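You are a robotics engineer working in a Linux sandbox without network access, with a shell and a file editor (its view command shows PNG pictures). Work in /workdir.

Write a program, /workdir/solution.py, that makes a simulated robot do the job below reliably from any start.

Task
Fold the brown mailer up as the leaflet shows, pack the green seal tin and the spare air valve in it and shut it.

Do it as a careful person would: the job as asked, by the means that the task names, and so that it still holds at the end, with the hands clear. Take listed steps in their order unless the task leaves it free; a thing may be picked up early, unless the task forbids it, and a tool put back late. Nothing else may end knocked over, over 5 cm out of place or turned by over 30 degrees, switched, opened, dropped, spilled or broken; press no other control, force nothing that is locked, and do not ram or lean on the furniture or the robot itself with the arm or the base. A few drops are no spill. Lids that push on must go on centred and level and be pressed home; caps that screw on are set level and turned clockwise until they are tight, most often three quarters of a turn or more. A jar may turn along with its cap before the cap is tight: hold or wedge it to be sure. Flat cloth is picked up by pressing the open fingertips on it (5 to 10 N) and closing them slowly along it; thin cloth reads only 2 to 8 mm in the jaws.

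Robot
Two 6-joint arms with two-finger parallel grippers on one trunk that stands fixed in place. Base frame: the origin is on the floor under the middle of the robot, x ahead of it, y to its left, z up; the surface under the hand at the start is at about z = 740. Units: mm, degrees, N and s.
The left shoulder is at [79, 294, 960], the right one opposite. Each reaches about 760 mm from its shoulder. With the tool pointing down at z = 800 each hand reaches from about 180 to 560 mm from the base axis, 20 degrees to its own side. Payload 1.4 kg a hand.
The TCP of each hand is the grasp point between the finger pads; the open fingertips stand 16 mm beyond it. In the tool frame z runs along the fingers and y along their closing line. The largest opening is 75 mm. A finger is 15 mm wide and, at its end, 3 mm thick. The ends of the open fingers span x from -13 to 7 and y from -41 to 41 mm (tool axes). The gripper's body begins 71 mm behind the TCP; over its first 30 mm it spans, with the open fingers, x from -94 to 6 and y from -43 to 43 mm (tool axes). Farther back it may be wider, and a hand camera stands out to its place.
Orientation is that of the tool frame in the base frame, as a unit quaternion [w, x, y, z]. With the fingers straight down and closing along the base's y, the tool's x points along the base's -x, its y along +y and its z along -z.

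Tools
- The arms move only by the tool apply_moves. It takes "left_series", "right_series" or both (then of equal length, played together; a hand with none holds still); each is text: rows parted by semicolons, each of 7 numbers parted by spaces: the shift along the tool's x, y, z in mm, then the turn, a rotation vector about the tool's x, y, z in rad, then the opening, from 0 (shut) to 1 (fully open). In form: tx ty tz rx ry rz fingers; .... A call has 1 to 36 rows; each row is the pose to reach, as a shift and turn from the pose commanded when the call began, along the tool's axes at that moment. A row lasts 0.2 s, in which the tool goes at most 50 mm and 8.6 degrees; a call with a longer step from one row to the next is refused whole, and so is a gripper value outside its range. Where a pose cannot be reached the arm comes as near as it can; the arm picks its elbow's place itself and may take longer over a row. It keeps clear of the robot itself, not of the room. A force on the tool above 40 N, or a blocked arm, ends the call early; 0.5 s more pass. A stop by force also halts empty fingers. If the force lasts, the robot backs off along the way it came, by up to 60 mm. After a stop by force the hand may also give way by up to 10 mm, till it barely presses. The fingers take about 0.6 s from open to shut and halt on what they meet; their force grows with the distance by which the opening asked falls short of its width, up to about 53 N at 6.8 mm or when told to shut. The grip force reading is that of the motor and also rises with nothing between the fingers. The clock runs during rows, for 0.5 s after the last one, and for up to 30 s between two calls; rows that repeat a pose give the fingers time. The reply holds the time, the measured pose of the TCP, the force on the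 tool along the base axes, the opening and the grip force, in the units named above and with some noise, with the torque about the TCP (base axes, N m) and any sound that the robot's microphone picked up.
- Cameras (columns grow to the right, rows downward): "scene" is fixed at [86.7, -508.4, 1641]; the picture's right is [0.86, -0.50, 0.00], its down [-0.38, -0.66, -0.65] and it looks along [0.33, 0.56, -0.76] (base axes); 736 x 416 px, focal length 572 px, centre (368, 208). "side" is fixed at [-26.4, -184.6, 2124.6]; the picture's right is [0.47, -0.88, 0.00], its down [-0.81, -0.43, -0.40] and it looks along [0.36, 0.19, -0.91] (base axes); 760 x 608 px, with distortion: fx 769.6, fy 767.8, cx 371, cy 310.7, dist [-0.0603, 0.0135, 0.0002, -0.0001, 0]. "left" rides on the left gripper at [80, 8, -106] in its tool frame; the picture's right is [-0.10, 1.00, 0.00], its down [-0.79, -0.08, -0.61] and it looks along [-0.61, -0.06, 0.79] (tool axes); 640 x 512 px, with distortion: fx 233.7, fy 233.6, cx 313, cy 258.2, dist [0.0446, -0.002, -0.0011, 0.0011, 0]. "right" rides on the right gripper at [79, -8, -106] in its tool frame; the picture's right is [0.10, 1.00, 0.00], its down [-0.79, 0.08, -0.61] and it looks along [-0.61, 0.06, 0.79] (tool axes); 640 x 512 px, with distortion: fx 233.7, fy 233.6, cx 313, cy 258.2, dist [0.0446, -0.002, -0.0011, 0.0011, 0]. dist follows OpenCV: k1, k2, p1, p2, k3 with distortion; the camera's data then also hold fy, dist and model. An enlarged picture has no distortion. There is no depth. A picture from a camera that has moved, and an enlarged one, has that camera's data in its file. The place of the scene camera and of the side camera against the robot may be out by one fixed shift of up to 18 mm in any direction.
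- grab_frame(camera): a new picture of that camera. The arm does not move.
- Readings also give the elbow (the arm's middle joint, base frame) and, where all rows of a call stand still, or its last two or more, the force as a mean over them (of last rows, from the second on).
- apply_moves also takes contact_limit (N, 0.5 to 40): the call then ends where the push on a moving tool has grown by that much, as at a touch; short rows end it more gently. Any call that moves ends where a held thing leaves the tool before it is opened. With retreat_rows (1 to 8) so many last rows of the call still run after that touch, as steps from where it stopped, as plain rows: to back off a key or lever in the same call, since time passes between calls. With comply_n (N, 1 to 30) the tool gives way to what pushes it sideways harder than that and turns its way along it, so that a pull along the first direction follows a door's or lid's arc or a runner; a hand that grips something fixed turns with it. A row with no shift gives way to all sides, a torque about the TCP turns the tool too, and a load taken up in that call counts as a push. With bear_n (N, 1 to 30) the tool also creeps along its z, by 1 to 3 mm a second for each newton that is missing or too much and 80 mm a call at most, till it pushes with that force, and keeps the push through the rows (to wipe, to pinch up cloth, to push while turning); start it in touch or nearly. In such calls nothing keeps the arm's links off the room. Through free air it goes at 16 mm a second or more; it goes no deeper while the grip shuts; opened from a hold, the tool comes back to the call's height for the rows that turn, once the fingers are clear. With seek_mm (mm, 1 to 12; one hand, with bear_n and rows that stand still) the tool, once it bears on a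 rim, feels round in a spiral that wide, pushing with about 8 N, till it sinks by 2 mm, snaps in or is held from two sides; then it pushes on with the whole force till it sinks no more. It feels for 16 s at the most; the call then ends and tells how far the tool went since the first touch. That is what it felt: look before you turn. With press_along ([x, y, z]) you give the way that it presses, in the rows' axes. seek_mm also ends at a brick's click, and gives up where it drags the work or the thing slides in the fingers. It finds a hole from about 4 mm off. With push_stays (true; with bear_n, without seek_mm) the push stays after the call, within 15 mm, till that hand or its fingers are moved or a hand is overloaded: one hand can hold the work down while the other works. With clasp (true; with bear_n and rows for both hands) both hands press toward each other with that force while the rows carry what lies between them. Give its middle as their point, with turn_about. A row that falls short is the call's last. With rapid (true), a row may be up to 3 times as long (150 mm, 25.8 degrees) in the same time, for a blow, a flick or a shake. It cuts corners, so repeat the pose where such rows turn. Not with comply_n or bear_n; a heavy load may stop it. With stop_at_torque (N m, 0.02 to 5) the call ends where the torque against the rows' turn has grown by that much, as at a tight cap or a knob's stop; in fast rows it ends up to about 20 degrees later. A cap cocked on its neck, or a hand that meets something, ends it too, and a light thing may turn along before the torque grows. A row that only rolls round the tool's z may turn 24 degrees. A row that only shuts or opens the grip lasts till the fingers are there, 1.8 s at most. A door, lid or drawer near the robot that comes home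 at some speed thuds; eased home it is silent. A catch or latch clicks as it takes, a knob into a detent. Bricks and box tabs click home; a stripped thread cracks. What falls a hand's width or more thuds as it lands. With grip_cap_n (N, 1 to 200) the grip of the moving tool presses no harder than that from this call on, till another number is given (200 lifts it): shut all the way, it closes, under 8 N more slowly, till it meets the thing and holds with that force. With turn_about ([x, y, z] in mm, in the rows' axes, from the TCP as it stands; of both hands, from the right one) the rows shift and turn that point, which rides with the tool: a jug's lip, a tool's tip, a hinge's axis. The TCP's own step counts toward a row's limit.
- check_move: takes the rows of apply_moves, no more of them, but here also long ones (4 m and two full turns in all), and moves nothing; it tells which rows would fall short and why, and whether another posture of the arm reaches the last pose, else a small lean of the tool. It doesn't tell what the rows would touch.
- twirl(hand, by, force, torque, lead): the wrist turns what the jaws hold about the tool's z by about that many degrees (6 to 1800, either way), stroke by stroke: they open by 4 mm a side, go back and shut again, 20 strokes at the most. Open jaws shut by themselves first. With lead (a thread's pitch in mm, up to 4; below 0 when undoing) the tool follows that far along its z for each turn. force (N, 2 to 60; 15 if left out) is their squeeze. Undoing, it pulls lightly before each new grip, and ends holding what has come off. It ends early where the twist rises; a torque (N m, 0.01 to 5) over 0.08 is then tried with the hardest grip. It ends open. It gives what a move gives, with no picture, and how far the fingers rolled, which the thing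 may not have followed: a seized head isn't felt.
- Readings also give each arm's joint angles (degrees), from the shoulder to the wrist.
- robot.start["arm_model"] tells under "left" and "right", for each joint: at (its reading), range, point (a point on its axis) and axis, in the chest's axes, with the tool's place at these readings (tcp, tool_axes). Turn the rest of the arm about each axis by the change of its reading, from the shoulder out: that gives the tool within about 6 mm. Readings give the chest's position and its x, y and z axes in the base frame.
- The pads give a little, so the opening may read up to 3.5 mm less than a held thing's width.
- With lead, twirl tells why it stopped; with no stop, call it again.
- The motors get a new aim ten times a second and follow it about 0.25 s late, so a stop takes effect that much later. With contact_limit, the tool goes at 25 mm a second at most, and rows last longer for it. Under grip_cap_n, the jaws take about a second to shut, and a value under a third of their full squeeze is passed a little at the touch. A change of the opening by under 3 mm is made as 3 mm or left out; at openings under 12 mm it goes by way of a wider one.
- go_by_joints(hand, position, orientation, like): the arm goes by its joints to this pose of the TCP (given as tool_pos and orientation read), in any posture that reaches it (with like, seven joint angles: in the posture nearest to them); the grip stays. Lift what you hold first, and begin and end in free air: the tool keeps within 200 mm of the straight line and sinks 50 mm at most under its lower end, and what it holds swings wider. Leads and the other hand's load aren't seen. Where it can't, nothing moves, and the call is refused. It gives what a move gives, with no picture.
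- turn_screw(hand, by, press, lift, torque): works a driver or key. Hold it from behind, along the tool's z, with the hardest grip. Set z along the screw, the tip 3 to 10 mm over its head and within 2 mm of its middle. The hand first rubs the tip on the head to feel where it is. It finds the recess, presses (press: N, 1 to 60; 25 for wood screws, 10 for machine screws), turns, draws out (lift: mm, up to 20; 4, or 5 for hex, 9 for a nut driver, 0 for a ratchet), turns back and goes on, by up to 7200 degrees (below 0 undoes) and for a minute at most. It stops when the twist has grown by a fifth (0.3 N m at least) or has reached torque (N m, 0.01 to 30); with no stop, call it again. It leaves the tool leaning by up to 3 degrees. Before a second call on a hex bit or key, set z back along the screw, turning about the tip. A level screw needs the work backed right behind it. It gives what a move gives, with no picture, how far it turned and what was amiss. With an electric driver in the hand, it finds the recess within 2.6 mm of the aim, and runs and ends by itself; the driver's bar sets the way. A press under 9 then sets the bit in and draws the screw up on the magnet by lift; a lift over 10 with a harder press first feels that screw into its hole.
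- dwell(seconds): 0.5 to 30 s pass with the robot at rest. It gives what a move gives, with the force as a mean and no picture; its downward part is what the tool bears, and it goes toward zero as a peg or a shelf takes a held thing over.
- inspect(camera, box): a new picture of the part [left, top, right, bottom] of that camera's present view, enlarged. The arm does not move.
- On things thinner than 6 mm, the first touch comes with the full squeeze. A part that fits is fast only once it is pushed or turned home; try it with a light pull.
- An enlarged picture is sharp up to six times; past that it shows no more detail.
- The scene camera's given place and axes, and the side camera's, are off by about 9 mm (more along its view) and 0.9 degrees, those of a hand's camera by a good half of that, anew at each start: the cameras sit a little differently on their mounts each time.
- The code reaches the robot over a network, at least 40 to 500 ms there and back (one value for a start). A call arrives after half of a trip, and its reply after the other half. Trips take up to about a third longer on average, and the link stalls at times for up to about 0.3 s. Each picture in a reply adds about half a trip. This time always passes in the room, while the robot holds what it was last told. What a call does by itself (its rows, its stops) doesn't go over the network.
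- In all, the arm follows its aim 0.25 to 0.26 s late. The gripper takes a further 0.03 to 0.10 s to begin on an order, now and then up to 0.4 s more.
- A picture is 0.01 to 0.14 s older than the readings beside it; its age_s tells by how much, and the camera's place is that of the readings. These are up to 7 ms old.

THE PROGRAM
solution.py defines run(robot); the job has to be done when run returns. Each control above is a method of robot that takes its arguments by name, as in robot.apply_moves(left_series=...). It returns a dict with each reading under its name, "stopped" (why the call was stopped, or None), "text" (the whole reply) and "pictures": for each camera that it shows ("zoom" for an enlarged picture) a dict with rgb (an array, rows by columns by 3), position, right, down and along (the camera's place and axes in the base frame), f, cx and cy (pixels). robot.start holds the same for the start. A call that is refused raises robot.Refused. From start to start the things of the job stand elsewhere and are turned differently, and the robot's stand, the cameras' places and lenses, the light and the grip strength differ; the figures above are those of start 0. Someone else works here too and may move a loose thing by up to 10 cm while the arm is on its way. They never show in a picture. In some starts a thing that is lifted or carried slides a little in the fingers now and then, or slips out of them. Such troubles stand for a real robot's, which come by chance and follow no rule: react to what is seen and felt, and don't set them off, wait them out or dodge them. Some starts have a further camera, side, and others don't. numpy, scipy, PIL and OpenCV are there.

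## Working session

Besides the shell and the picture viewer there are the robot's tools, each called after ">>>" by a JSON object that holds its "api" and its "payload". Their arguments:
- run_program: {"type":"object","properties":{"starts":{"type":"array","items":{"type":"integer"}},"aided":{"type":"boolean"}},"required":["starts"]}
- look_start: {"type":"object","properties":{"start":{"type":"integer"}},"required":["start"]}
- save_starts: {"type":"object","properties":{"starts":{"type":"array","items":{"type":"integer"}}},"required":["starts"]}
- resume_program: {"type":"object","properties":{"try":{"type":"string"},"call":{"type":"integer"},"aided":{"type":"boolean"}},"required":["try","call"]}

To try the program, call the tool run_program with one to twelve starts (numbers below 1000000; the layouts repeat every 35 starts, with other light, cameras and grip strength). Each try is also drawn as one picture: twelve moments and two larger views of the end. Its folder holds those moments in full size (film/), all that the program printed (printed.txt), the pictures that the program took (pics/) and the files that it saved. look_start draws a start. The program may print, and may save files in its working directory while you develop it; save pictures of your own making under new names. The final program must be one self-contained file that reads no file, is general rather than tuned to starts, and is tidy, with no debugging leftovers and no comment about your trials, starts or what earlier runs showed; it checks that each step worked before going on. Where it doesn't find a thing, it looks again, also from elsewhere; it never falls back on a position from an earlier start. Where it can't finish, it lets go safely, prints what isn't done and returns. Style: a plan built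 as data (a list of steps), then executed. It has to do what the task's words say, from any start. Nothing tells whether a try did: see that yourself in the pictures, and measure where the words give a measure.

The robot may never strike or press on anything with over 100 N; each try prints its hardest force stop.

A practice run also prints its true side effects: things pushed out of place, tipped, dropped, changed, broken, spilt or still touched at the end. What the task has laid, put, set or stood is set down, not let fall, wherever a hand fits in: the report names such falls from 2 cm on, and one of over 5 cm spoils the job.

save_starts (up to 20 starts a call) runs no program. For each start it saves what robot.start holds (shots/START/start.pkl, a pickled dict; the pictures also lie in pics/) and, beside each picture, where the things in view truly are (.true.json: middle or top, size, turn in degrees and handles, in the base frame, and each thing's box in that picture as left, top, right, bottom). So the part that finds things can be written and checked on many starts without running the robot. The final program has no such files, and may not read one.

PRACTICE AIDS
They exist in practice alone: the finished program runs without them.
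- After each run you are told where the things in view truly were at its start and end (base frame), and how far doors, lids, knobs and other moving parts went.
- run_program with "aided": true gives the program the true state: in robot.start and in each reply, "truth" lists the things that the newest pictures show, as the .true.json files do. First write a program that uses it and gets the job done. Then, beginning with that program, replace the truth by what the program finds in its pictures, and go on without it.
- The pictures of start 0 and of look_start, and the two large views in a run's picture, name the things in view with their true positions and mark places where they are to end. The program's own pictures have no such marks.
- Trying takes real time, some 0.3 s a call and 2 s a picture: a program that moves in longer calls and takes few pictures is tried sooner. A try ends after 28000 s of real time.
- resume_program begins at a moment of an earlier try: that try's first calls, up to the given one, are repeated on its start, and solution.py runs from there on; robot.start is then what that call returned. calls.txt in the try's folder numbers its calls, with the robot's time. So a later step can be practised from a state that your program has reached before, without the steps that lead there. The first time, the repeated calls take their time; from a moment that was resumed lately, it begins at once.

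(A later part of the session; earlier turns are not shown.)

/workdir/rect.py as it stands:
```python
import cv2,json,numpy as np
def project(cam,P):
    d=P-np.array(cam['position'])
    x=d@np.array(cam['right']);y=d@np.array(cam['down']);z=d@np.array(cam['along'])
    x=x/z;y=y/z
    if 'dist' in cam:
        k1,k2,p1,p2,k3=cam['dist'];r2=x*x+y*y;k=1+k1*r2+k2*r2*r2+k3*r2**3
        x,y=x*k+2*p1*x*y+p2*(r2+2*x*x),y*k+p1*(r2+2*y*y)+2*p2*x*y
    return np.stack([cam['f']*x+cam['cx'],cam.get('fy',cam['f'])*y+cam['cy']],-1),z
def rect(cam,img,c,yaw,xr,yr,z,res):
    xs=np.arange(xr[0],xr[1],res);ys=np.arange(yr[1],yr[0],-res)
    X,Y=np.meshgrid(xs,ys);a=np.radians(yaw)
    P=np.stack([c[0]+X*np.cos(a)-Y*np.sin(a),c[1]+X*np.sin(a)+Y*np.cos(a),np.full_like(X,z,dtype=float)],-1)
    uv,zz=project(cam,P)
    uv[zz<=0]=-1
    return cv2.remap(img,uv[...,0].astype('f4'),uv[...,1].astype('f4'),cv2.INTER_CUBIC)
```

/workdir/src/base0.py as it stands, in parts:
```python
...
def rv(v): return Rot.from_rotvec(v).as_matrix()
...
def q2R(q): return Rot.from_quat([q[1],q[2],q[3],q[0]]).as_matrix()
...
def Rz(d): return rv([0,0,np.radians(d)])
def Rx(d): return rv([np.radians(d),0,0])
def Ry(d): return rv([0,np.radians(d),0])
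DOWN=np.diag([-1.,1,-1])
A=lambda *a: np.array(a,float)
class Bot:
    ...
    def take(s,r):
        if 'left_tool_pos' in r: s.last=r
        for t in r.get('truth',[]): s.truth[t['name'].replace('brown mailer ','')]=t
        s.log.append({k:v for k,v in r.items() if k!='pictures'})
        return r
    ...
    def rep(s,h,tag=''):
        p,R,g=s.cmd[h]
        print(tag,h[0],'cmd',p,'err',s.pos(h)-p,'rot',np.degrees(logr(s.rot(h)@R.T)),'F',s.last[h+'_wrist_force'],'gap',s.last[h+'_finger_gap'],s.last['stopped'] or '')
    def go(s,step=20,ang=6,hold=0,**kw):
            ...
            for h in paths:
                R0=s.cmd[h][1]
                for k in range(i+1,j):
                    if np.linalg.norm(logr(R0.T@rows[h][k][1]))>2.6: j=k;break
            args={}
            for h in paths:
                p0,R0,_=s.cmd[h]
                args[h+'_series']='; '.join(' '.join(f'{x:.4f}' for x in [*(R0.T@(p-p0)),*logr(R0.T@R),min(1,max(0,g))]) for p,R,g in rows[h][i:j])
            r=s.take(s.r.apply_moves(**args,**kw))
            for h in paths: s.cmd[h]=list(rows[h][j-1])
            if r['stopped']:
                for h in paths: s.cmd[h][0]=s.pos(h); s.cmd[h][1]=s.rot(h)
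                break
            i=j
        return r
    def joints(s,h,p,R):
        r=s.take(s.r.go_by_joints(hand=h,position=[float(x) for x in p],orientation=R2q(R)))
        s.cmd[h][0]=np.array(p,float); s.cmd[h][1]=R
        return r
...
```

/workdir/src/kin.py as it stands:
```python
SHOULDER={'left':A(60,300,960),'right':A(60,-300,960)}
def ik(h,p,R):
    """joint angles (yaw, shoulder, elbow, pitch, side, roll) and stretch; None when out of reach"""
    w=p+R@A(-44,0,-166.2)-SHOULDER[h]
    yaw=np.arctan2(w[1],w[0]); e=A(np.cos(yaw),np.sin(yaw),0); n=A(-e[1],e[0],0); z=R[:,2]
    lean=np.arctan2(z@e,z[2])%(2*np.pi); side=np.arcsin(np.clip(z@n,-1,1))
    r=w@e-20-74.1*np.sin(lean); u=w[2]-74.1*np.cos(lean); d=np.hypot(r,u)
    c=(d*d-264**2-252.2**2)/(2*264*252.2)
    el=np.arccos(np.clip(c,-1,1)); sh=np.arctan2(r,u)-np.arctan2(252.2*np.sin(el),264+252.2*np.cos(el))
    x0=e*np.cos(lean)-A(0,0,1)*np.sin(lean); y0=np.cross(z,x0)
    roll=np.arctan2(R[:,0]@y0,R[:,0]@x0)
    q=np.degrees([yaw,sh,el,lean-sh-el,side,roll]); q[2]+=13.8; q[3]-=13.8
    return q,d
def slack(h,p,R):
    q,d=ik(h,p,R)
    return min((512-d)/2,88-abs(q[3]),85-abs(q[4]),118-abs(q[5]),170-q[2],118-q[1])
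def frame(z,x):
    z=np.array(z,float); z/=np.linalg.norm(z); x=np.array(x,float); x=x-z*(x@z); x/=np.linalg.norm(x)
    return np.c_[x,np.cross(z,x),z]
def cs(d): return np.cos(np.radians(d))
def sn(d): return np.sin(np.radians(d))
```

View /workdir/v/a.png

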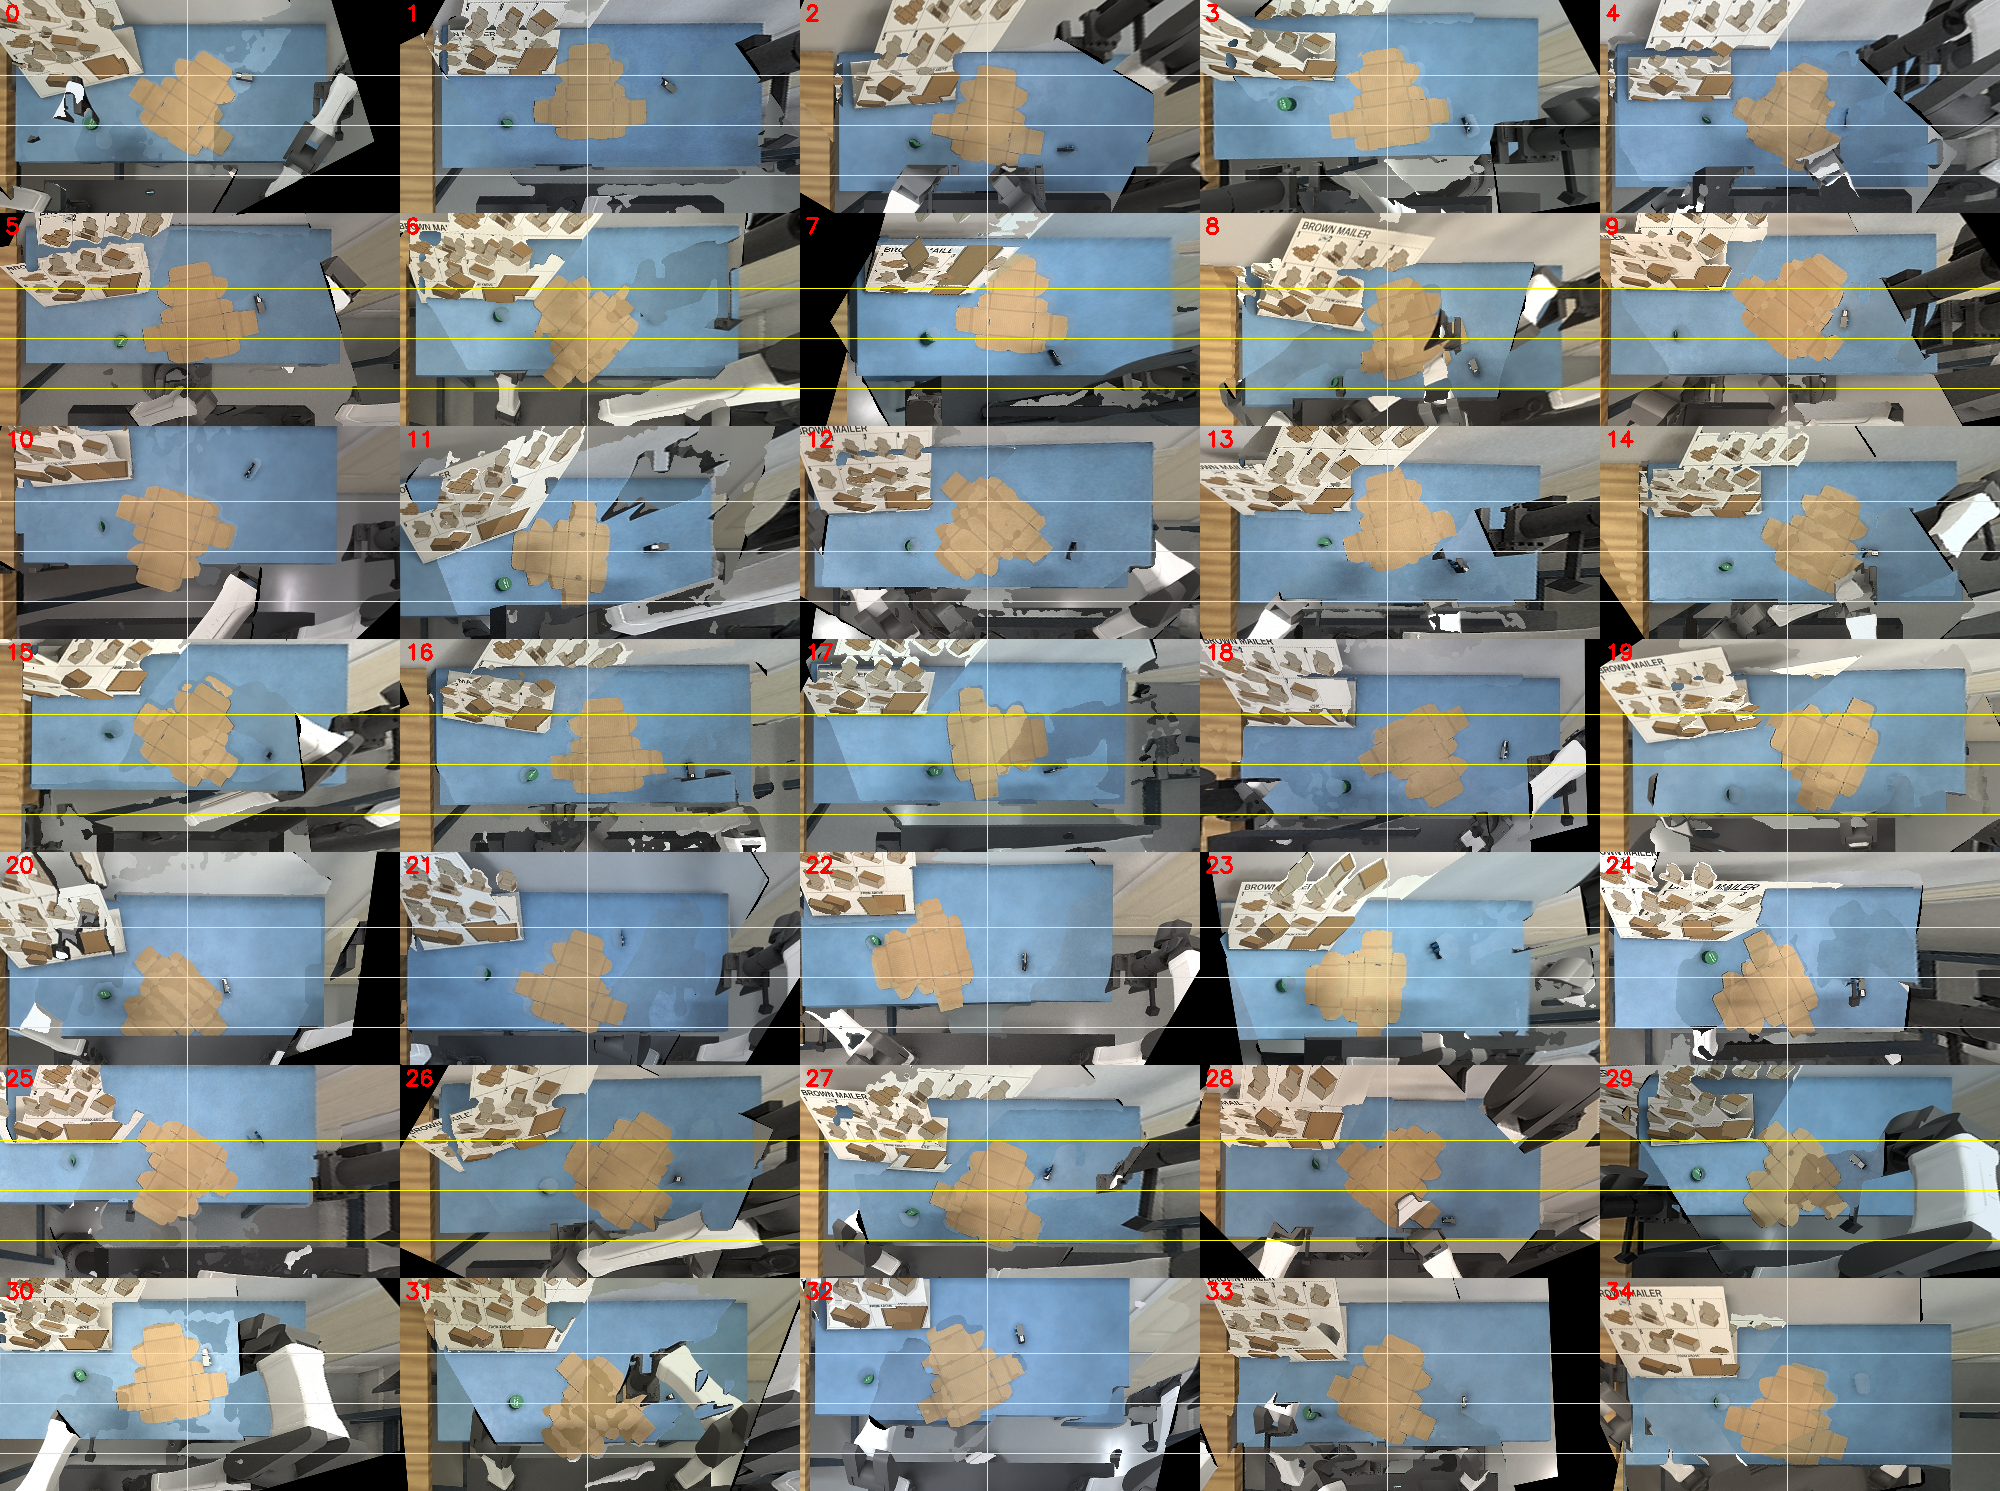

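```bash
cd /workdir; python3 - <<'E'
s=open('src/base0.py').read()
s=s.replace("            r=s.take(s.r.apply_moves(","            tx=s.r.check_move(**args)['text']\n            if 'short' in tx: print('CHECK',tx)\n            r=s.take(s.r.apply_moves(")
open('src/base0.py','w').write(s)
E
sed -i 's/,55)/,48)/g' src/e4.py; cat src/base0.py src/kin.py src/e4.py > solution.py
```

```text
(no output)
```

>>> {"api": "run_program", "payload": {"starts": [1], "aided": true}}

```text
start 1: the program ran to its end; ended at 59 s after 51 calls; force stops 0; side effects: parcel front is still touched; picture: runs/017_start1/film.png
truly, at the start (base frame, mm): brown mailer middle [463.0, 10.0, 741.0], turned -89.0 degrees; green seal tin middle [416.0, 336.0, 748.0], turned -95.0 degrees; brown mailer inside top [467.0, 10.0, 743.0], turned -89.0 degrees; spare air valve middle [572.0, -295.0, 749.0], turned 50.0 degrees; brown mailer left front ear middle [381.0, 121.0, 741.0], turned to -0.0 degrees (shut 90.0, open 0.0); brown mailer left wall top middle [461.0, 168.0, 741.0], turned to -0.0 degrees (shut 90.0, open 0.0); brown mailer left outer wall middle [461.0, 134.0, 741.0], turned to -0.0 degrees (shut 90.0, open 0.0); brown mailer left inner wall middle [461.0, 201.0, 741.0], turned to -0.0 degrees (shut 90.0, open 0.0); brown mailer front wall middle [381.0, 9.0, 741.0], turned to 0.0 degrees (shut 90.0, open 0.0); brown mailer left back ear middle [542.0, 123.0, 741.0], turned to 0.0 degrees (shut 90.0, open 0.0); brown mailer right front ear middle [383.0, -104.0, 741.0], turned to -0.0 degrees (shut 90.0, open 0.0); brown mailer back wall middle [545.0, 11.0, 741.0], turned to -0.0 degrees (shut 90.0, open 0.0); brown mailer right inner wall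 middle [465.0, -181.0, 741.0], turned to -0.0 degrees (shut 90.0, open 0.0); brown mailer right outer wall middle [464.0, -114.0, 741.0], turned to -0.0 degrees (shut 90.0, open 0.0); brown mailer left lid wing middle [624.0, 116.0, 741.0], turned to 0.0 degrees (shut 90.0, open 0.0); brown mailer right wall top middle [464.0, -148.0, 741.0], turned to -0.0 degrees (shut 90.0, open 0.0)
truly, at the end (base frame, mm): brown mailer middle [462.0, 8.0, 742.0], turned -89.0 degrees; green seal tin middle [416.0, 336.0, 748.0], turned -95.0 degrees; brown mailer inside top [466.0, 8.0, 743.0], turned -89.0 degrees; spare air valve middle [572.0, -295.0, 749.0], turned 50.0 degrees; brown mailer front wall middle [381.0, 7.0, 741.0], turned to -0.0 degrees (shut 90.0, open 0.0); brown mailer right front ear middle [383.0, -82.0, 764.0], turned to 90.8 degrees (shut 90.0, open 0.0); brown mailer left front ear middle [380.0, 120.0, 742.0], turned to 0.0 degrees (shut 90.0, open 0.0); brown mailer right wall top middle [464.0, -150.0, 742.0], turned to -0.0 degrees (shut 90.0, open 0.0); brown mailer right outer wall middle [464.0, -116.0, 742.0], turned to -0.0 degrees (shut 90.0, open 0.0); brown mailer right inner wall middle [464.0, -183.0, 742.0], turned to -0.0 degrees (shut 90.0, open 0.0); brown mailer left outer wall middle [461.0, 132.0, 742.0], turned to 0.0 degrees (shut 90.0, open 0.0); brown mailer left wall top middle [461.0, 166.0, 742.0], turned to -0.0 degrees (shut 90.0, open 0.0); brown mailer right back ear middle [544.0, -104.0, 742.0], turned to -0.0 degrees (shut 90.0, open 0.0); brown mailer back wall middle [544.0, 9.0, 742.0], turned to -0.0 degrees (shut 90.0, open 0.0); brown mailer left inner wall middle [460.0, 199.0, 742.0], turned to -0.0 degrees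 (shut 90.0, open 0.0); brown mailer left back ear middle [542.0, 121.0, 742.0], turned to -0.0 degrees (shut 90.0, open 0.0)
truly, parts that move: brown mailer left front ear turns from 90 (shut) to 0 (open) degrees: -0 at the start, -0 to -0 on the way, 0 at the end; brown mailer left wall top turns from 90 (shut) to 0 (open) degrees: -0 at the start, -0 to -0 on the way, -0 at the end; brown mailer left outer wall turns from 90 (shut) to 0 (open) degrees: -0 at the start, -0 to -0 on the way, 0 at the end; brown mailer left inner wall turns from 90 (shut) to 0 (open) degrees: -0 at the start, -0 to -0 on the way, -0 at the end; brown mailer front wall turns from 90 (shut) to 0 (open) degrees: 0 at the start, 0 to 0 on the way, -0 at the end; brown mailer left back ear turns from 90 (shut) to 0 (open) degrees: 0 at the start, 0 to 0 on the way, -0 at the end; brown mailer right front ear turns from 90 (shut) to 0 (open) degrees: -0 at the start, -0 to 172 on the way, 90.8 at the end; brown mailer back wall turns from 90 (shut) to 0 (open) degrees: -0 at the start, -0 to -0 on the way, -0 at the end
45 [16.3 -2.8 -2.2]  [42.8, -0.0] [463.0, 10.0, 742.0]
 rel [ 0.1 -3.2  1.8]  [16.8, -0.0] [463.0, 10.0, 742.0]
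under [ 4.  -1.2  2.3]  [16.8, -0.0] [463.0, 9.0, 742.0]
x105 [ 2.4 -0.1 -1.8]  [54.8, -0.0] [463.0, 9.0, 742.0]
   rel [ 0.1  2.2 -1.1]  [25.5, -0.0] [463.0, 9.0, 742.0]
x88 [ 2.5 -1.5 -2. ]  [89.0, -0.0] [463.0, 9.0, 742.0]
   rel [ 0.2  3.3 -0.9]  [43.6, -0.0] [462.0, 9.0, 742.0]
x72 [ 2.7 -3.4 -0.2]  [119.2, -0.0] [462.0, 9.0, 742.0]
   rel [ 0.7  1.5 -0.6]  [60.5, -0.0] [462.0, 9.0, 742.0]
x60 [ 2.5 -3.5 -0.4]  [150.6, -0.0] [462.0, 9.0, 742.0]
   rel [ 0.2  2.7 -0.9]  [77.8, -0.0] [462.0, 9.0, 742.0]
x50 [ 2.6 -2.8  3.1]  [172.0, -0.0] [462.0, 9.0, 742.0]
   rel [ 0.2  2.2 -0.6]  [90.8, -0.0] [462.0, 9.0, 742.0]
wait [ 1.   1.4 -1. ]  [90.8, -0.0] [462.0, 8.0, 742.0]
```

```bash
cd /workdir; cat > /tmp/g.py <<'E'
import sys; sys.path.insert(0,'/workdir')
exec(open('/workdir/src/base0.py').read())
from rect import *
def view(n,p,R,ax,plane,ur,vr,res=0.42):
    cam=json.load(open(f'runs/005_start23/pics/{n:03d}_zoom.json'));img=cv2.imread(f'runs/005_start23/pics/{n:03d}_zoom.png')
    U,V=np.meshgrid(np.arange(*ur,res),np.arange(*vr,res))
    L=np.zeros(U.shape+(3,));L[...,ax]=U;L[...,1-ax]=plane;L[...,2]=V
    uv,_=project(cam,p+L@R.T)
    o=cv2.remap(img,uv[...,0].astype('f4'),uv[...,1].astype('f4'),cv2.INTER_CUBIC)
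    o=(255*(o/255.)**0.6).astype('u1')
    for u in range(-140,140,20):
        x=int((u-ur[0])/res);cv2.line(o,(x,0),(x,2000),(0,0,255) if u else (0,255,0),1);cv2.putText(o,str(u),(x,12),0,.4,(0,0,255))
    for v in range(-200,40,20):
        y=int((v-vr[0])/res);cv2.line(o,(0,y),(2000,y),(0,0,255) if v else (0,255,0),1);cv2.putText(o,str(v),(0,y),0,.4,(0,0,255))
    return o
print(json.load(open(f'runs/005_start23/pics/019_zoom.json')))
a=view(35,A(397,200,880),DOWN,0,5,(-130,130),(-200,30))
b=view(31,A(397.6,201,878.4),Rz(-90)@DOWN,1,0,(-110,110),(-200,30))
c=view(19,A(396.6,200,882),DOWN,0,45,(-130,130),(-200,30))
cv2.imwrite('v/a.png',np.hstack([a,b,c]))
E
python3 /tmp/g.py
```

```text
{'position': [113.1, 1030.7, 1161.1], 'right': [-0.9413, -0.3376, 0.0], 'down': [-0.1121, 0.3125, -0.9433], 'along': [0.3184, -0.8879, -0.332], 'f': 2087.4, 'cx': 357.9, 'cy': 521.4, 'age_s': 0.037}
```

View /workdir/v/a.png

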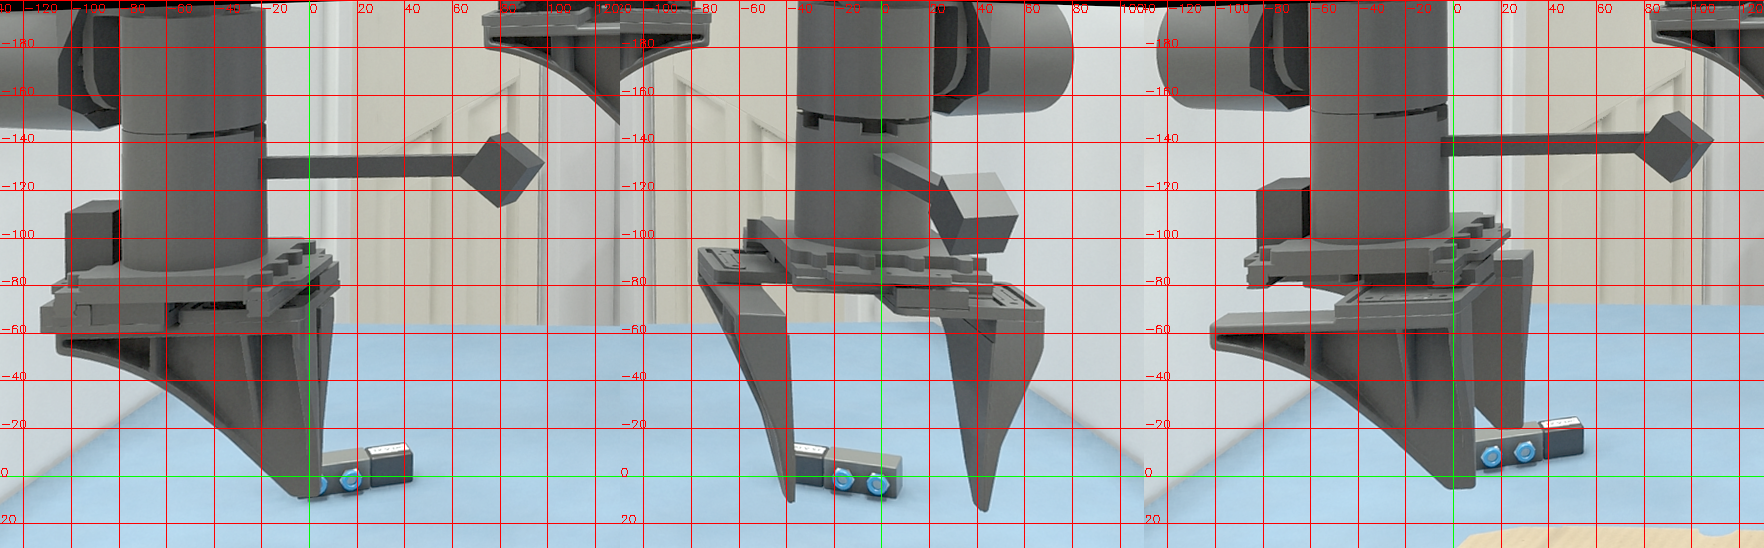

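```bash
cd /workdir; python3 - <<'E'
s=open('src/base0.py').read()
s=s.replace("            for h in paths: s.cmd[h]=list(rows[h][j-1])\n","            for h in paths: s.cmd[h]=list(rows[h][j-1])\n            s.log[-1]['cmd']={h:list(v) for h,v in s.cmd.items()}; pickle.dump(s.log,open('log.pkl','wb'))\n")
open('src/base0.py','w').write(s)
E
cat > src/e5.py <<'E'
def run(robot):
    b=Bot(robot)
    t=b.truth['brown mailer']; C=A(*t['centre'][:2],740); M=Rz(t['yaw'])
    W=lambda x,y,z: C+M@A(x,y,z)
    shots=[]
    b.joints('left',A(250,380,950),DOWN); b.joints('right',A(250,-380,950),DOWN)
    for h,sg in (('right',-1),('left',1)):
        L=[(380,60,850,0,0,0),(380,60,790,0,0,0),(330,0,790,0,0,0),(430,30,790,0,0,0),(400,130,790,0,0,0),(380,60,790,50,0,0),(380,60,790,100,0,0),(380,60,790,-45,0,0),
           (380,60,790,0,30,0),(380,60,790,0,-25,0),(400,60,790,0,0,30),(460,20,790,0,0,25),(380,60,790,0,20,-12),(380,60,790,90,25,0),(380,60,800,0,0,0),(380,60,790,0,0,0)]
        for x,y,z,yaw,ts,tf in L[:16 if h=='right' else 10]:
            R=Rx(ts*-sg)@Ry(-tf)@Rz(-sg*yaw)@DOWN
            b.go(**{h:(A(x,sg*y,z),R,0)},step=35,ang=8,hold=1)
            p=robot.grab_frame(camera=h)['pictures'][h]
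            shots.append((h,p,{k:v for k,v in b.last.items() if k!='pictures'},list(b.cmd[h])))
        b.go(**{h:[(A(380,sg*100,880),DOWN),(A(280,sg*330,900),DOWN)]},step=40,ang=8)
    pickle.dump(shots,open('shots.pkl','wb'))
    h='right'
    b.go(right=[(W(0,30,100),DOWN,1),(W(0,30,30),DOWN,1)],step=40); b.go(right=(W(0,30,10),),step=5); b.rep(h,'press')
    for d,a in (((0,-20),0),((0,-50),0),((30,-50),0),((30,-50),30),((30,-50),-20)):
        b.go(right=(W(0,30,10)+A(*d,0),Rz(a)@DOWN),step=6,ang=5); b.rep(h,'drag')
        b.take(robot.grab_frame(camera='scene')); print(b.truth['brown mailer']['centre'],b.truth['brown mailer']['yaw'])
E
cat src/base0.py src/kin.py src/e5.py > solution.py
```

```text
(no output)
```

>>> {"api": "run_program", "payload": {"starts": [2,16], "aided": true}}

```text
start 2: the program ran to its end; ended at 96 s after 103 calls; force stops 0; side effects: parcel is still touched; picture: runs/018_start2/film.png
truly, at the start (base frame, mm): brown mailer middle [374.0, 7.0, 741.0], turned -99.0 degrees; green seal tin middle [331.0, 299.0, 748.0], turned -179.0 degrees; brown mailer inside top [378.0, 6.0, 743.0], turned -99.0 degrees; spare air valve middle [314.0, -303.0, 749.0], turned 92.0 degrees; brown mailer left front ear middle [313.0, 131.0, 741.0], turned to -0.0 degrees (shut 90.0, open 0.0); brown mailer left outer wall middle [394.0, 129.0, 741.0], turned to -0.0 degrees (shut 90.0, open 0.0); brown mailer left wall top middle [400.0, 162.0, 741.0], turned to -0.0 degrees (shut 90.0, open 0.0); brown mailer left inner wall middle [405.0, 195.0, 741.0], turned to -0.0 degrees (shut 90.0, open 0.0); brown mailer front wall middle [293.0, 20.0, 741.0], turned to 0.0 degrees (shut 90.0, open 0.0); brown mailer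 right front ear middle [276.0, -91.0, 741.0], turned to -0.0 degrees (shut 90.0, open 0.0); brown mailer left back ear middle [472.0, 104.0, 741.0], turned to 0.0 degrees (shut 90.0, open 0.0); brown mailer right outer wall middle [354.0, -116.0, 741.0], turned to -0.0 degrees (shut 90.0, open 0.0); brown mailer right wall top middle [348.0, -149.0, 741.0], turned to -0.0 degrees (shut 90.0, open 0.0); brown mailer right inner wall middle [343.0, -182.0, 741.0], turned to -0.0 degrees (shut 90.0, open 0.0); brown mailer back wall middle [455.0, -7.0, 741.0], turned to -0.0 degrees (shut 90.0, open 0.0); brown mailer right back ear middle [435.0, -118.0, 741.0], turned to 0.0 degrees (shut 90.0, open 0.0)
truly, at the end (base frame, mm): brown mailer middle [392.0, -34.0, 741.0], turned -98.0 degrees; green seal tin middle [331.0, 299.0, 748.0], turned -179.0 degrees; brown mailer inside top [396.0, -35.0, 743.0], turned -98.0 degrees; spare air valve middle [314.0, -303.0, 749.0], turned 92.0 degrees; brown mailer back wall middle [473.0, -46.0, 742.0], turned to 0.0 degrees (shut 90.0, open 0.0); brown mailer front wall middle [311.0, -22.0, 742.0], turned to 0.0 degrees (shut 90.0, open 0.0); brown mailer right back ear middle [455.0, -157.0, 742.0], turned to 0.0 degrees (shut 90.0, open 0.0); brown mailer right outer wall middle [374.0, -157.0, 742.0], turned to 0.0 degrees (shut 90.0, open 0.0); brown mailer left back ear middle [487.0, 66.0, 742.0], turned to 0.0 degrees (shut 90.0, open 0.0); brown mailer left outer wall middle [409.0, 89.0, 742.0], turned to 0.0 degrees (shut 90.0, open 0.0); brown mailer lid middle [552.0, -57.0, 742.0], turned to -0.0 degrees (shut 90.0, open 0.0); brown mailer right front ear middle [296.0, -134.0, 742.0], turned to 0.0 degrees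 (shut 90.0, open 0.0); brown mailer right wall top middle [369.0, -190.0, 742.0], turned to 0.0 degrees (shut 90.0, open 0.0); brown mailer left front ear middle [328.0, 89.0, 742.0], turned to 0.0 degrees (shut 90.0, open 0.0); brown mailer left wall top middle [414.0, 122.0, 742.0], turned to -0.0 degrees (shut 90.0, open 0.0); brown mailer right lid wing middle [538.0, -160.0, 742.0], turned to 0.0 degrees (shut 90.0, open 0.0)
truly, parts that move: brown mailer left front ear turns from 90 (shut) to 0 (open) degrees: -0 at the start, -0 to -0 on the way, 0 at the end; brown mailer left outer wall turns from 90 (shut) to 0 (open) degrees: -0 at the start, -0 to 0.1 on the way, 0 at the end; brown mailer left wall top turns from 90 (shut) to 0 (open) degrees: -0 at the start, -0 to -0 on the way, -0 at the end; brown mailer left inner wall turns from 90 (shut) to 0 (open) degrees: -0 at the start, -0 to -0 on the way, -0 at the end; brown mailer front wall turns from 90 (shut) to 0 (open) degrees: 0 at the start, 0 to 0 on the way, 0 at the end; brown mailer right front ear turns from 90 (shut) to 0 (open) degrees: -0 at the start, -0 to -0 on the way, 0 at the end; brown mailer left back ear turns from 90 (shut) to 0 (open) degrees: 0 at the start, 0 to 0 on the way, 0 at the end; brown mailer right outer wall turns from 90 (shut) to 0 (open) degrees: -0 at the start, -0 to -0 on the way, 0 at the end
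press r cmd [403.6   2.3 750. ] err [-2.6  0.6  9.6] rot [0.6 1.  0.1] F [-0.7, -2.4, 12.5] gap 74.9 
drag r cmd [403.6 -17.7 750. ] err [-1.1 15.6  9.8] rot [ 3.4  0.2 -0.9] F [2.8, 7.9, 14.5] gap 74.5 
[374.0, 7.0, 741.0] -99.0
drag r cmd [403.6 -47.7 750. ] err [ 0.7 17.9 10.1] rot [ 4.   0.2 -1.6] F [1.9, 8.5, 13.6] gap 74.5 
[375.0, -18.0, 741.0] -99.0
drag r cmd [433.6 -47.7 750. ] err [-13.8   5.5   8.9] rot [ 1.5  3.3 -0.5] F [-10.2, -2.2, 10.0] gap 74.9 
[387.0, -32.0, 741.0] -99.0
drag r cmd [433.6 -47.7 750. ] err [-0.2  8.7  7.9] rot [ 2.2  0.5 -2.3] F [-3.6, -1.1, 11.8] gap 74.9 
[391.0, -34.0, 741.0] -96.0
drag r cmd [433.6 -47.7 750. ] err [-12.7   4.1   9.1] rot [1.9 3.  3.1] F [2.8, 2.0, 10.9] gap 74.9 
[392.0, -34.0, 741.0] -98.0

start 16: the program ran to its end; ended at 81 s after 103 calls; force stops 0; side effects: parcel is still touched; picture: runs/018_start16/film.png
truly, at the start (base frame, mm): brown mailer middle [403.0, -91.0, 741.0], turned -87.0 degrees; green seal tin middle [362.0, 218.0, 748.0], turned -40.0 degrees; brown mailer inside top [407.0, -91.0, 743.0], turned -87.0 degrees; spare air valve middle [377.0, -400.0, 749.0], turned -174.0 degrees; brown mailer right front ear middle [329.0, -208.0, 741.0], turned to -0.0 degrees (shut 90.0, open 0.0); brown mailer right inner wall middle [414.0, -281.0, 741.0], turned to -0.0 degrees (shut 90.0, open 0.0); brown mailer right wall top middle [412.0, -249.0, 741.0], turned to -0.0 degrees (shut 90.0, open 0.0); brown mailer right outer wall middle [410.0, -215.0, 741.0], turned to -0.0 degrees (shut 90.0, open 0.0); brown mailer left front ear middle [316.0, 17.0, 741.0], turned to -0.0 degrees (shut 90.0, open 0.0); brown mailer right back ear middle [490.0, -199.0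, 741.0], turned to 0.0 degrees (shut 90.0, open 0.0); brown mailer left wall top middle [394.0, 67.0, 741.0], turned to -0.0 degrees (shut 90.0, open 0.0); brown mailer left inner wall middle [392.0, 100.0, 741.0], turned to -0.0 degrees (shut 90.0, open 0.0); brown mailer left outer wall middle [396.0, 33.0, 741.0], turned to -0.0 degrees (shut 90.0, open 0.0); brown mailer front wall middle [321.0, -96.0, 741.0], turned to 0.0 degrees (shut 90.0, open 0.0); brown mailer left back ear middle [477.0, 26.0, 741.0], turned to 0.0 degrees (shut 90.0, open 0.0); brown mailer back wall middle [485.0, -86.0, 741.0], turned to -0.0 degrees (shut 90.0, open 0.0)
truly, at the end (base frame, mm): brown mailer middle [430.0, -133.0, 741.0], turned -86.0 degrees; green seal tin middle [362.0, 218.0, 748.0], turned -40.0 degrees; brown mailer inside top [434.0, -132.0, 743.0], turned -86.0 degrees; spare air valve middle [377.0, -400.0, 749.0], turned -174.0 degrees; brown mailer back wall middle [512.0, -126.0, 742.0], turned to 0.0 degrees (shut 90.0, open 0.0); brown mailer right back ear middle [519.0, -239.0, 742.0], turned to 0.0 degrees (shut 90.0, open 0.0); brown mailer lid middle [592.0, -120.0, 742.0], turned to -0.0 degrees (shut 90.0, open 0.0); brown mailer right outer wall middle [440.0, -256.0, 742.0], turned to 0.0 degrees (shut 90.0, open 0.0); brown mailer front wall middle [349.0, -139.0, 742.0], turned to 0.0 degrees (shut 90.0, open 0.0); brown mailer left back ear middle [502.0, -14.0, 742.0], turned to 0.0 degrees (shut 90.0, open 0.0); brown mailer left outer wall middle [420.0, -9.0, 742.0], turned to 0.0 degrees (shut 90.0, open 0.0); brown mailer right lid wing middle [600.0, -224.0, 742.0], turned to 0.0 degrees (shut 90.0, open 0.0); brown mailer right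 wall top middle [442.0, -290.0, 742.0], turned to -0.0 degrees (shut 90.0, open 0.0); brown mailer right front ear middle [358.0, -251.0, 742.0], turned to 0.0 degrees (shut 90.0, open 0.0); brown mailer left lid wing middle [584.0, -16.0, 742.0], turned to 0.0 degrees (shut 90.0, open 0.0); brown mailer left wall top middle [418.0, 25.0, 742.0], turned to 0.0 degrees (shut 90.0, open 0.0)
truly, parts that move: brown mailer right front ear turns from 90 (shut) to 0 (open) degrees: -0 at the start, -0 to -0 on the way, 0 at the end; brown mailer right inner wall turns from 90 (shut) to 0 (open) degrees: -0 at the start, -0 to -0 on the way, -0 at the end; brown mailer right wall top turns from 90 (shut) to 0 (open) degrees: -0 at the start, -0 to -0 on the way, -0 at the end; brown mailer right outer wall turns from 90 (shut) to 0 (open) degrees: -0 at the start, -0 to -0 on the way, 0 at the end; brown mailer left front ear turns from 90 (shut) to 0 (open) degrees: -0 at the start, -0 to -0 on the way, 0 at the end; brown mailer right back ear turns from 90 (shut) to 0 (open) degrees: 0 at the start, 0 to 0 on the way, 0 at the end; brown mailer left wall top turns from 90 (shut) to 0 (open) degrees: -0 at the start, -0 to -0 on the way, 0 at the end; brown mailer left inner wall turns from 90 (shut) to 0 (open) degrees: -0 at the start, -0 to -0 on the way, -0 at the end
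press r cmd [433.  -89.4 750. ] err [-1.1 -0.3  8.4] rot [0.1 0.3 0.6] F [-3.5, -0.7, 11.5] gap 74.8 
drag r cmd [ 433.  -109.4  750. ] err [ 0.6 15.4 10.2] rot [ 3.7  0.1 -1. ] F [2.4, 8.3, 17.2] gap 74.2 
[403.0, -91.0, 741.0] -87.0
drag r cmd [ 433.  -139.4  750. ] err [ 1.5 19.  10.7] rot [ 4.6  0.2 -1.9] F [3.2, 7.8, 15.9] gap 74.2 
[403.0, -115.0, 741.0] -87.0
drag r cmd [ 463.  -139.4  750. ] err [-13.7   6.2  10. ] rot [ 1.6  3.6 -1.6] F [-8.5, 0.1, 9.6] gap 74.7 
[415.0, -129.0, 741.0] -87.0
drag r cmd [ 463.  -139.4  750. ] err [-16.3  -4.4   8.8] rot [-1.6  3.6 -2.7] F [-4.8, 0.5, 9.3] gap 74.8 
[426.0, -133.0, 741.0] -84.0
drag r cmd [ 463.  -139.4  750. ] err [10.7 -2.3  7.7] rot [-0.6 -2.6  2.7] F [6.7, 1.5, 14.2] gap 74.8 
[430.0, -133.0, 741.0] -86.0
```

```bash
cd /workdir; cat > calib.py <<'E'
import sys
exec(open('/workdir/src/base0.py').read()); exec(open('/workdir/src/kin.py').read())
from rect import project
from scipy.optimize import least_squares
from scipy.ndimage import map_coordinates
HALF=[(10.7,-112.8),(91,-112.8),(91,-110.8),(113.6,-109.3),(138,-95.2),(138,-58.7),(134.5,-55.2),(91,-55.2),(91,-53.2),(156,-53.2),(156,-48.8),(221,-46.1),(221,-10),(221,10),(221,46.1),(156,48.8),(156,53.2),(91,53.2),(91,55.2),(134.5,55.2),(138,58.7),(138,95.2),(113.6,109.3),(91,110.8),(91,113.4),(83,113.4),(83,116.5),(91.5,117.6),(101,120.7),(110,127.4),(121,139.3),(134.6,158.8),(134.6,188.5),(83,207),(83,213.6),(77.8,213.6),(77.8,249),(75,259),(68,266),(58,268.4)]
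OUT=np.array(HALF+[(-x,y) for x,y in HALF[::-1]])
def samples(step=5):
    P=[];T=[];S=[]
    for k,(a,b) in enumerate(zip(OUT,np.roll(OUT,-1,0))):
        L=np.linalg.norm(b-a); m=(a+b)/2
        if L<9 or (abs(m[0])<130 and abs(abs(m[1])-54)<3 and abs(m[0])>91) or (abs(m[0])>220 and abs(m[1])<5) or (abs(m[0])<5 and m[1]<0): continue
        for f in np.arange(3,L-2.9,step): P.append(a+(b-a)*f/L);T.append((b-a)/L);S.append(min(k,len(OUT)-2-k))
    return np.c_[np.array(P),np.full(len(P),3.)],np.c_[np.array(T),np.zeros(len(P))],np.array(S)
def moved(cam,x):
    R=rv(x[3:6]); c=dict(cam); c['position']=np.array(cam['position'])+x[:3]
    for k in ('right','down','along'): c[k]=R@np.array(cam[k])
    return c
def fit(cam,C,M):
    P,T,S=samples(); P=C+P@M.T; T=T@M.T
    im=cv2.GaussianBlur(cam['rgb'].astype('f4'),(0,0),0.7); rb=(im[...,0]-im[...,2])/(im[...,0]+im[...,2]+20)
    x=np.zeros(6); H,Wd=rb.shape
    for rng in (25,14,7,4,3):
        c=moved(cam,x); uv,z=project(c,P); t=project(c,P+T)[0]-uv; t/=np.linalg.norm(t,axis=1)[:,None]
        o=project(c,P+np.cross(T,[0,0,1]))[0]-uv; n=np.c_[t[:,1],-t[:,0]]; n*=np.sign((n*o).sum(1))[:,None]
        d=np.arange(-rng-4,rng+4.1,.5); q=uv[:,None]+n[:,None]*d[None,:,None]
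        f=lambda I: map_coordinates(I,[q[...,1],q[...,0]],order=1,cval=np.nan)
        r=f(im[...,0]); h=f(rb); g=r[:,7:-9]-r[:,9:-7]
        ok=(h[:,2:-14]>.1)&(h[:,16:]<-.06)
        g=np.where(ok&np.isfinite(g),g,0); k=g.argmax(1); i=np.arange(len(k)); good=(g[i,k]>8)&(z>30)&(k>0)&(k<g.shape[1]-1)
        k=np.clip(k,1,g.shape[1]-2); den=g[i,k-1]-2*g[i,k]+g[i,k+1]; sub=np.where(den<0,.5*(g[i,k-1]-g[i,k+1])/(den-1e-9),0)
        m=uv+n*(d[8:-8][k]+.5*sub)[:,None]
        res=lambda x: np.r_[((project(moved(cam,x),P[good])[0]-m[good])*n[good]).sum(1),x[:3]/30,x[3:]/.2]
        s=least_squares(res,x,loss='cauchy',f_scale=rng/6,x_scale=[1,1,1,.01,.01,.01]); x=s.x
    e=res(x)[:-6]
    return x,good.sum(),np.median(abs(e)),S[good],e/np.abs((o*n).sum(1))[good]
if __name__=='__main__':
  seg={}
  for run,C,yaw in (('018_start2',A(374,7,740),-99.4),('018_start16',A(403,-91,740),-86.8)):
    out=[]
    for h,cam,rd,cmd in pickle.load(open(f'runs/{run}/shots.pkl','rb')):
        x,n,e,S,E=fit(cam,C,Rz(yaw))
        for s,v in zip(S,E): seg.setdefault(s,[]).append(v)
        p=np.array(rd[h+'_tool_pos']); R=q2R(rd[h+'_orientation'])
        tip=p+R@A(0,0,16); dt=x[:3]+(rv(x[3:])-np.eye(3))@(tip-cam['position'])
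        print(h[0],np.array(rd[h+'_joint angles'])[[0,1,3,4,5,6]].round(0),n,f'{e:.2f}','cam',x[:3],'rot',np.degrees(x[3:]),'tip',dt)
        out.append((h,x,p,R,cam['position'],rd,cmd))
    pickle.dump(out,open(f'runs/{run}/fit.pkl','wb'))
  print({int(k):round(float(np.median(v)),1) for k,v in sorted(seg.items())})
E
python3 calib.py
```

```text
r [34. 41. 79. 60. 90. 33.] 203 0.18 cam [-5.5 -2.  -7.8] rot [-1.5 -0.9  3.4] tip [-4.2 -0.4 -6.7]
r [33. 46. 84. 50. 90. 33.] 143 0.16 cam [-6.4 -2.5 -8.3] rot [-1.5 -0.9  3.5] tip [-4.9 -0.8 -7.2]
r [44. 46. 85. 50. 90. 43.] 188 0.17 cam [-5.8 -3.  -9.5] rot [-1.5 -1.1  3.4] tip [-3.9 -1.4 -8.2]
r [33. 60. 58. 62. 90. 34.] 114 0.17 cam [-5.3 -1.6 -8.4] rot [-1.7 -1.   3.1] tip [-3.6 -0.6 -7.2]
r [24. 44. 90. 48. 90. 24.] 85 0.16 cam [-5.5 -3.5 -7.9] rot [-1.5 -0.5  3.3] tip [-4.8 -2.3 -7.4]
r [ 38.  47.  82.  50.  90. -11.] 167 0.16 cam [ 1.  -4.2 -4.4] rot [-2.1 -1.1  3.2] tip [-0.3 -6.1 -5.8]
r [ 42.  43.  90.  48.  90. -57.] 133 0.25 cam [ 5.9 -1.3 -1.3] rot [-2.5 -1.4  3.2] tip [ 4.9 -7.9 -5. ]
r [31. 41. 94. 46. 90. 75.] 129 0.19 cam [ -9.8   2.1 -10.9] rot [-1.4 -1.2  3.6] tip [-4.2  3.2 -8.4]
r [ 23.  38. 105.  24.  64.  27.] 161 0.14 cam [-6.2  2.  -9.6] rot [-1.9 -2.   2.9] tip [-5.9  2.7 -8.9]
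r [ 40.  63.  56.  77. 108.  42.] 114 0.15 cam [-4.7 -4.2 -6.6] rot [-1.  -0.2  3.4] tip [-2.  -1.4 -5.6]
r [ 39.  31. 113.  13. 108.  36.] 129 0.14 cam [-1.9 -3.3 -9. ] rot [-2.9 -0.7  2.3] tip [-1.3 -1.4 -7.6]
r [ 37.  46.  84.  28. 106.  35.] 118 0.14 cam [-2.7 -2.6 -8.5] rot [-2.7 -0.9  2.7] tip [-2.   0.1 -7. ]
r [25. 50. 83. 50. 68. 23.] 170 0.16 cam [-6.6  0.  -8.9] rot [-1.3 -1.8  3.4] tip [-5.8  0.5 -8.3]
r [ 33.  33. 108.  26.  70. -54.] 149 0.20 cam [ 5.7 -1.8 -3.1] rot [-2.8 -2.1  2.6] tip [ 3.3 -6.2 -9.3]
r [34. 45. 84. 51. 90. 33.] 144 0.15 cam [-5.6 -2.6 -8.4] rot [-1.5 -1.   3.5] tip [-4.1 -0.8 -7.2]
r [34. 46. 84. 50. 90. 33.] 142 0.16 cam [-6.3 -2.3 -7.9] rot [-1.5 -0.9  3.5] tip [-4.8 -0.6 -6.8]
l [33. 41. 79. 60. 90. 33.] 163 0.13 cam [-3.3 -6.7  6. ] rot [2.6 0.7 4.4] tip [-4.4  5.   4.9]
l [34. 46. 84. 50. 90. 33.] 128 0.13 cam [-2.8 -6.5  6.1] rot [2.7 0.7 4.4] tip [-4.2  5.5  5. ]
l [44. 46. 85. 50. 90. 43.] 192 0.11 cam [-2.9 -5.8  3.7] rot [3.2 0.3 4.4] tip [-3.5  7.   3.2]
l [33. 60. 58. 61. 90. 34.] 118 0.13 cam [-1.6 -6.8  5.6] rot [2.7 0.7 4.7] tip [-2.9  5.6  4.6]
l [24. 43. 90. 48. 90. 25.] 111 0.18 cam [-2.9 -7.3  6.2] rot [2.6 1.2 4.6] tip [-5.4  4.3  4.6]
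l [ 38.  47.  82.  50.  90. -11.] 179 0.12 cam [-8.9  4.   8.7] rot [2.5 0.3 4.6] tip [-4.5 13.3  5.7]
l [ 42.  44.  90.  47.  90. -57.] 140 0.16 cam [-4.7 17.4  8.1] rot [2.5 0.3 4.7] tip [ 0.6 21.3  5. ]
l [31. 41. 94. 46. 90. 75.] 110 0.09 cam [ 6.6 -9.4  0.4] rot [2.9 1.1 4.2] tip [-0.1  1.1  2.1]
l [ 23.  38. 104.  25.  64.  27.] 162 0.14 cam [-3.  -5.3 11.2] rot [2.8 3.6 4.2] tip [-5.4  5.6  3.3]
l [ 40.  63.  56.  76. 108.  43.] 112 0.10 cam [-1.3 -6.4  0.3] rot [ 2.4 -1.7  3.7] tip [-0.9  3.6  4.7]
r [34. 40. 80. 59. 90. 33.] 203 0.11 cam [-6.4 -2.6  6.8] rot [ 0.7 -1.5  3.8] tip [-4.1  4.2  9.1]
r [33. 46. 85. 50. 90. 33.] 155 0.13 cam [-7.2 -2.4  7.9] rot [ 0.4 -1.1  3.8] tip [-5.6  3.7  9.5]
r [44. 45. 85. 49. 90. 43.] 129 0.11 cam [-7.2 -2.5  6.3] rot [ 0.6 -1.2  3.8] tip [-5.4  4.1  8.1]
r [33. 60. 58. 61. 90. 34.] 105 0.11 cam [-5.6 -2.4  5.7] rot [ 0.6 -1.6  3.4] tip [-2.9  3.7  8.1]
r [24. 43. 90. 48. 90. 24.] 178 0.16 cam [-6.2 -4.2  7.3] rot [ 0.3 -1.1  3.3] tip [-4.4  1.   8.8]
r [ 38.  48.  81.  51.  90. -11.] 116 0.09 cam [-1.8 -1.9  6.5] rot [ 0.5 -1.5  3.5] tip [-2.7  1.8  8.3]
r [ 42.  44.  90.  48.  90. -57.] 92 0.11 cam [ 0.5 -0.5  7.8] rot [ 0.5 -1.6  3.1] tip [-0.2 -0.6  7.9]
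r [31. 41. 94. 46. 90. 75.] 165 0.11 cam [-11.    0.2   8.3] rot [ 0.6 -1.2  4.1] tip [-5.1  6.   9.1]
r [ 23.  38. 104.  25.  64.  27.] 125 0.10 cam [-6.8 -6.4  4.9] rot [-0.1 -3.1  3.2] tip [-5.  -2.1  9.2]
r [ 40.  62.  57.  76. 108.  42.] 182 0.16 cam [-5.6  3.1  5.4] rot [1.5 0.  3.1] tip [-3.5 10.5  4.4]
r [ 39.  32. 112.  14. 109.  36.] 137 0.11 cam [-11.8  -2.5   5.9] rot [-1.5 -0.6  3.2] tip [-11.5   3.    7.1]
r [ 37.  46.  85.  28. 105.  35.] 121 0.12 cam [-9.8 -1.3  5.9] rot [-0.8 -1.4  3.4] tip [-8.5  5.   8.9]
r [25. 50. 83. 50. 68. 23.] 137 0.11 cam [-4.6 -6.   4.3] rot [ 0.7 -3.   3.4] tip [-1.4 -1.1  7.9]
r [ 33.  33. 108.  26.  70. -54.] 101 0.12 cam [ 2.4 -5.1  8.2] rot [ 0.1 -3.   2.8] tip [ 0.6 -5.3  8. ]
r [33. 45. 84. 50. 90. 32.] 152 0.10 cam [-6.7 -2.5  6.8] rot [ 0.6 -1.5  4. ] tip [-4.5  4.5  9. ]
r [33. 46. 84. 50. 90. 33.] 152 0.11 cam [-6.9 -2.4  7.3] rot [ 0.5 -1.3  3.8] tip [-5.   4.1  9.2]
l [34. 41. 78. 60. 90. 33.] 145 0.11 cam [-6.6  0.9  9.1] rot [0.1 1.  2.4] tip [-8.5  4.3  7.7]
l [34. 46. 84. 50. 90. 33.] 120 0.12 cam [-7.   0.6 10. ] rot [0.3 1.3 2.4] tip [-9.6  4.6  8.1]
l [44. 46. 85. 50. 90. 43.] 150 0.12 cam [-6.   1.2  8.1] rot [0.7 1.2 2.3] tip [-8.4  5.9  6.4]
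l [33. 60. 58. 62. 90. 34.] 102 0.10 cam [-5.1  0.7  8.4] rot [0.  1.  2.9] tip [-6.8  4.9  7. ]
l [24. 43. 90. 48. 90. 25.] 133 0.15 cam [-6.5  0.4 10.7] rot [0.2 1.6 2.9] tip [-9.9  4.9  8.5]
l [ 38.  47.  82.  50.  90. -11.] 177 0.09 cam [-6.1  9.2  9.1] rot [0.4 1.2 2.9] tip [-5.4 12.5  7.6]
l [ 42.  43.  90.  47.  90. -57.] 137 0.11 cam [ 0.4 16.2  6.8] rot [1.  1.4 3. ] tip [ 1.4 17.3  5.9]
l [31. 41. 94. 46. 90. 75.] 104 0.12 cam [-2.2 -5.3  7.9] rot [0.3 1.1 2.1] tip [-6.5 -2.6  7.1]
l [ 23.  38. 105.  24.  64.  27.] 192 0.12 cam [-6.2  4.3 10.9] rot [0.5 2.7 2.4] tip [-8.5  8.4  6.7]
l [ 40.  63.  56.  77. 108.  43.] 98 0.15 cam [-4.1 -3.   5.5] rot [-0.4 -0.2  2.7] tip [-5.7 -0.1  5.5]
{0: -0.0, 2: 0.0, 3: 0.3, 4: 0.0, 10: -0.1, 11: -0.1, 13: -0.0, 14: -0.1, 20: 0.0, 21: 0.1, 22: -0.1, 27: 0.2, 28: 0.4, 29: -0.0, 30: -0.4, 31: -0.1, 32: 0.2, 35: -0.1, 36: 0.2, 37: 0.8, 38: 0.3, 39: -0.1}
```

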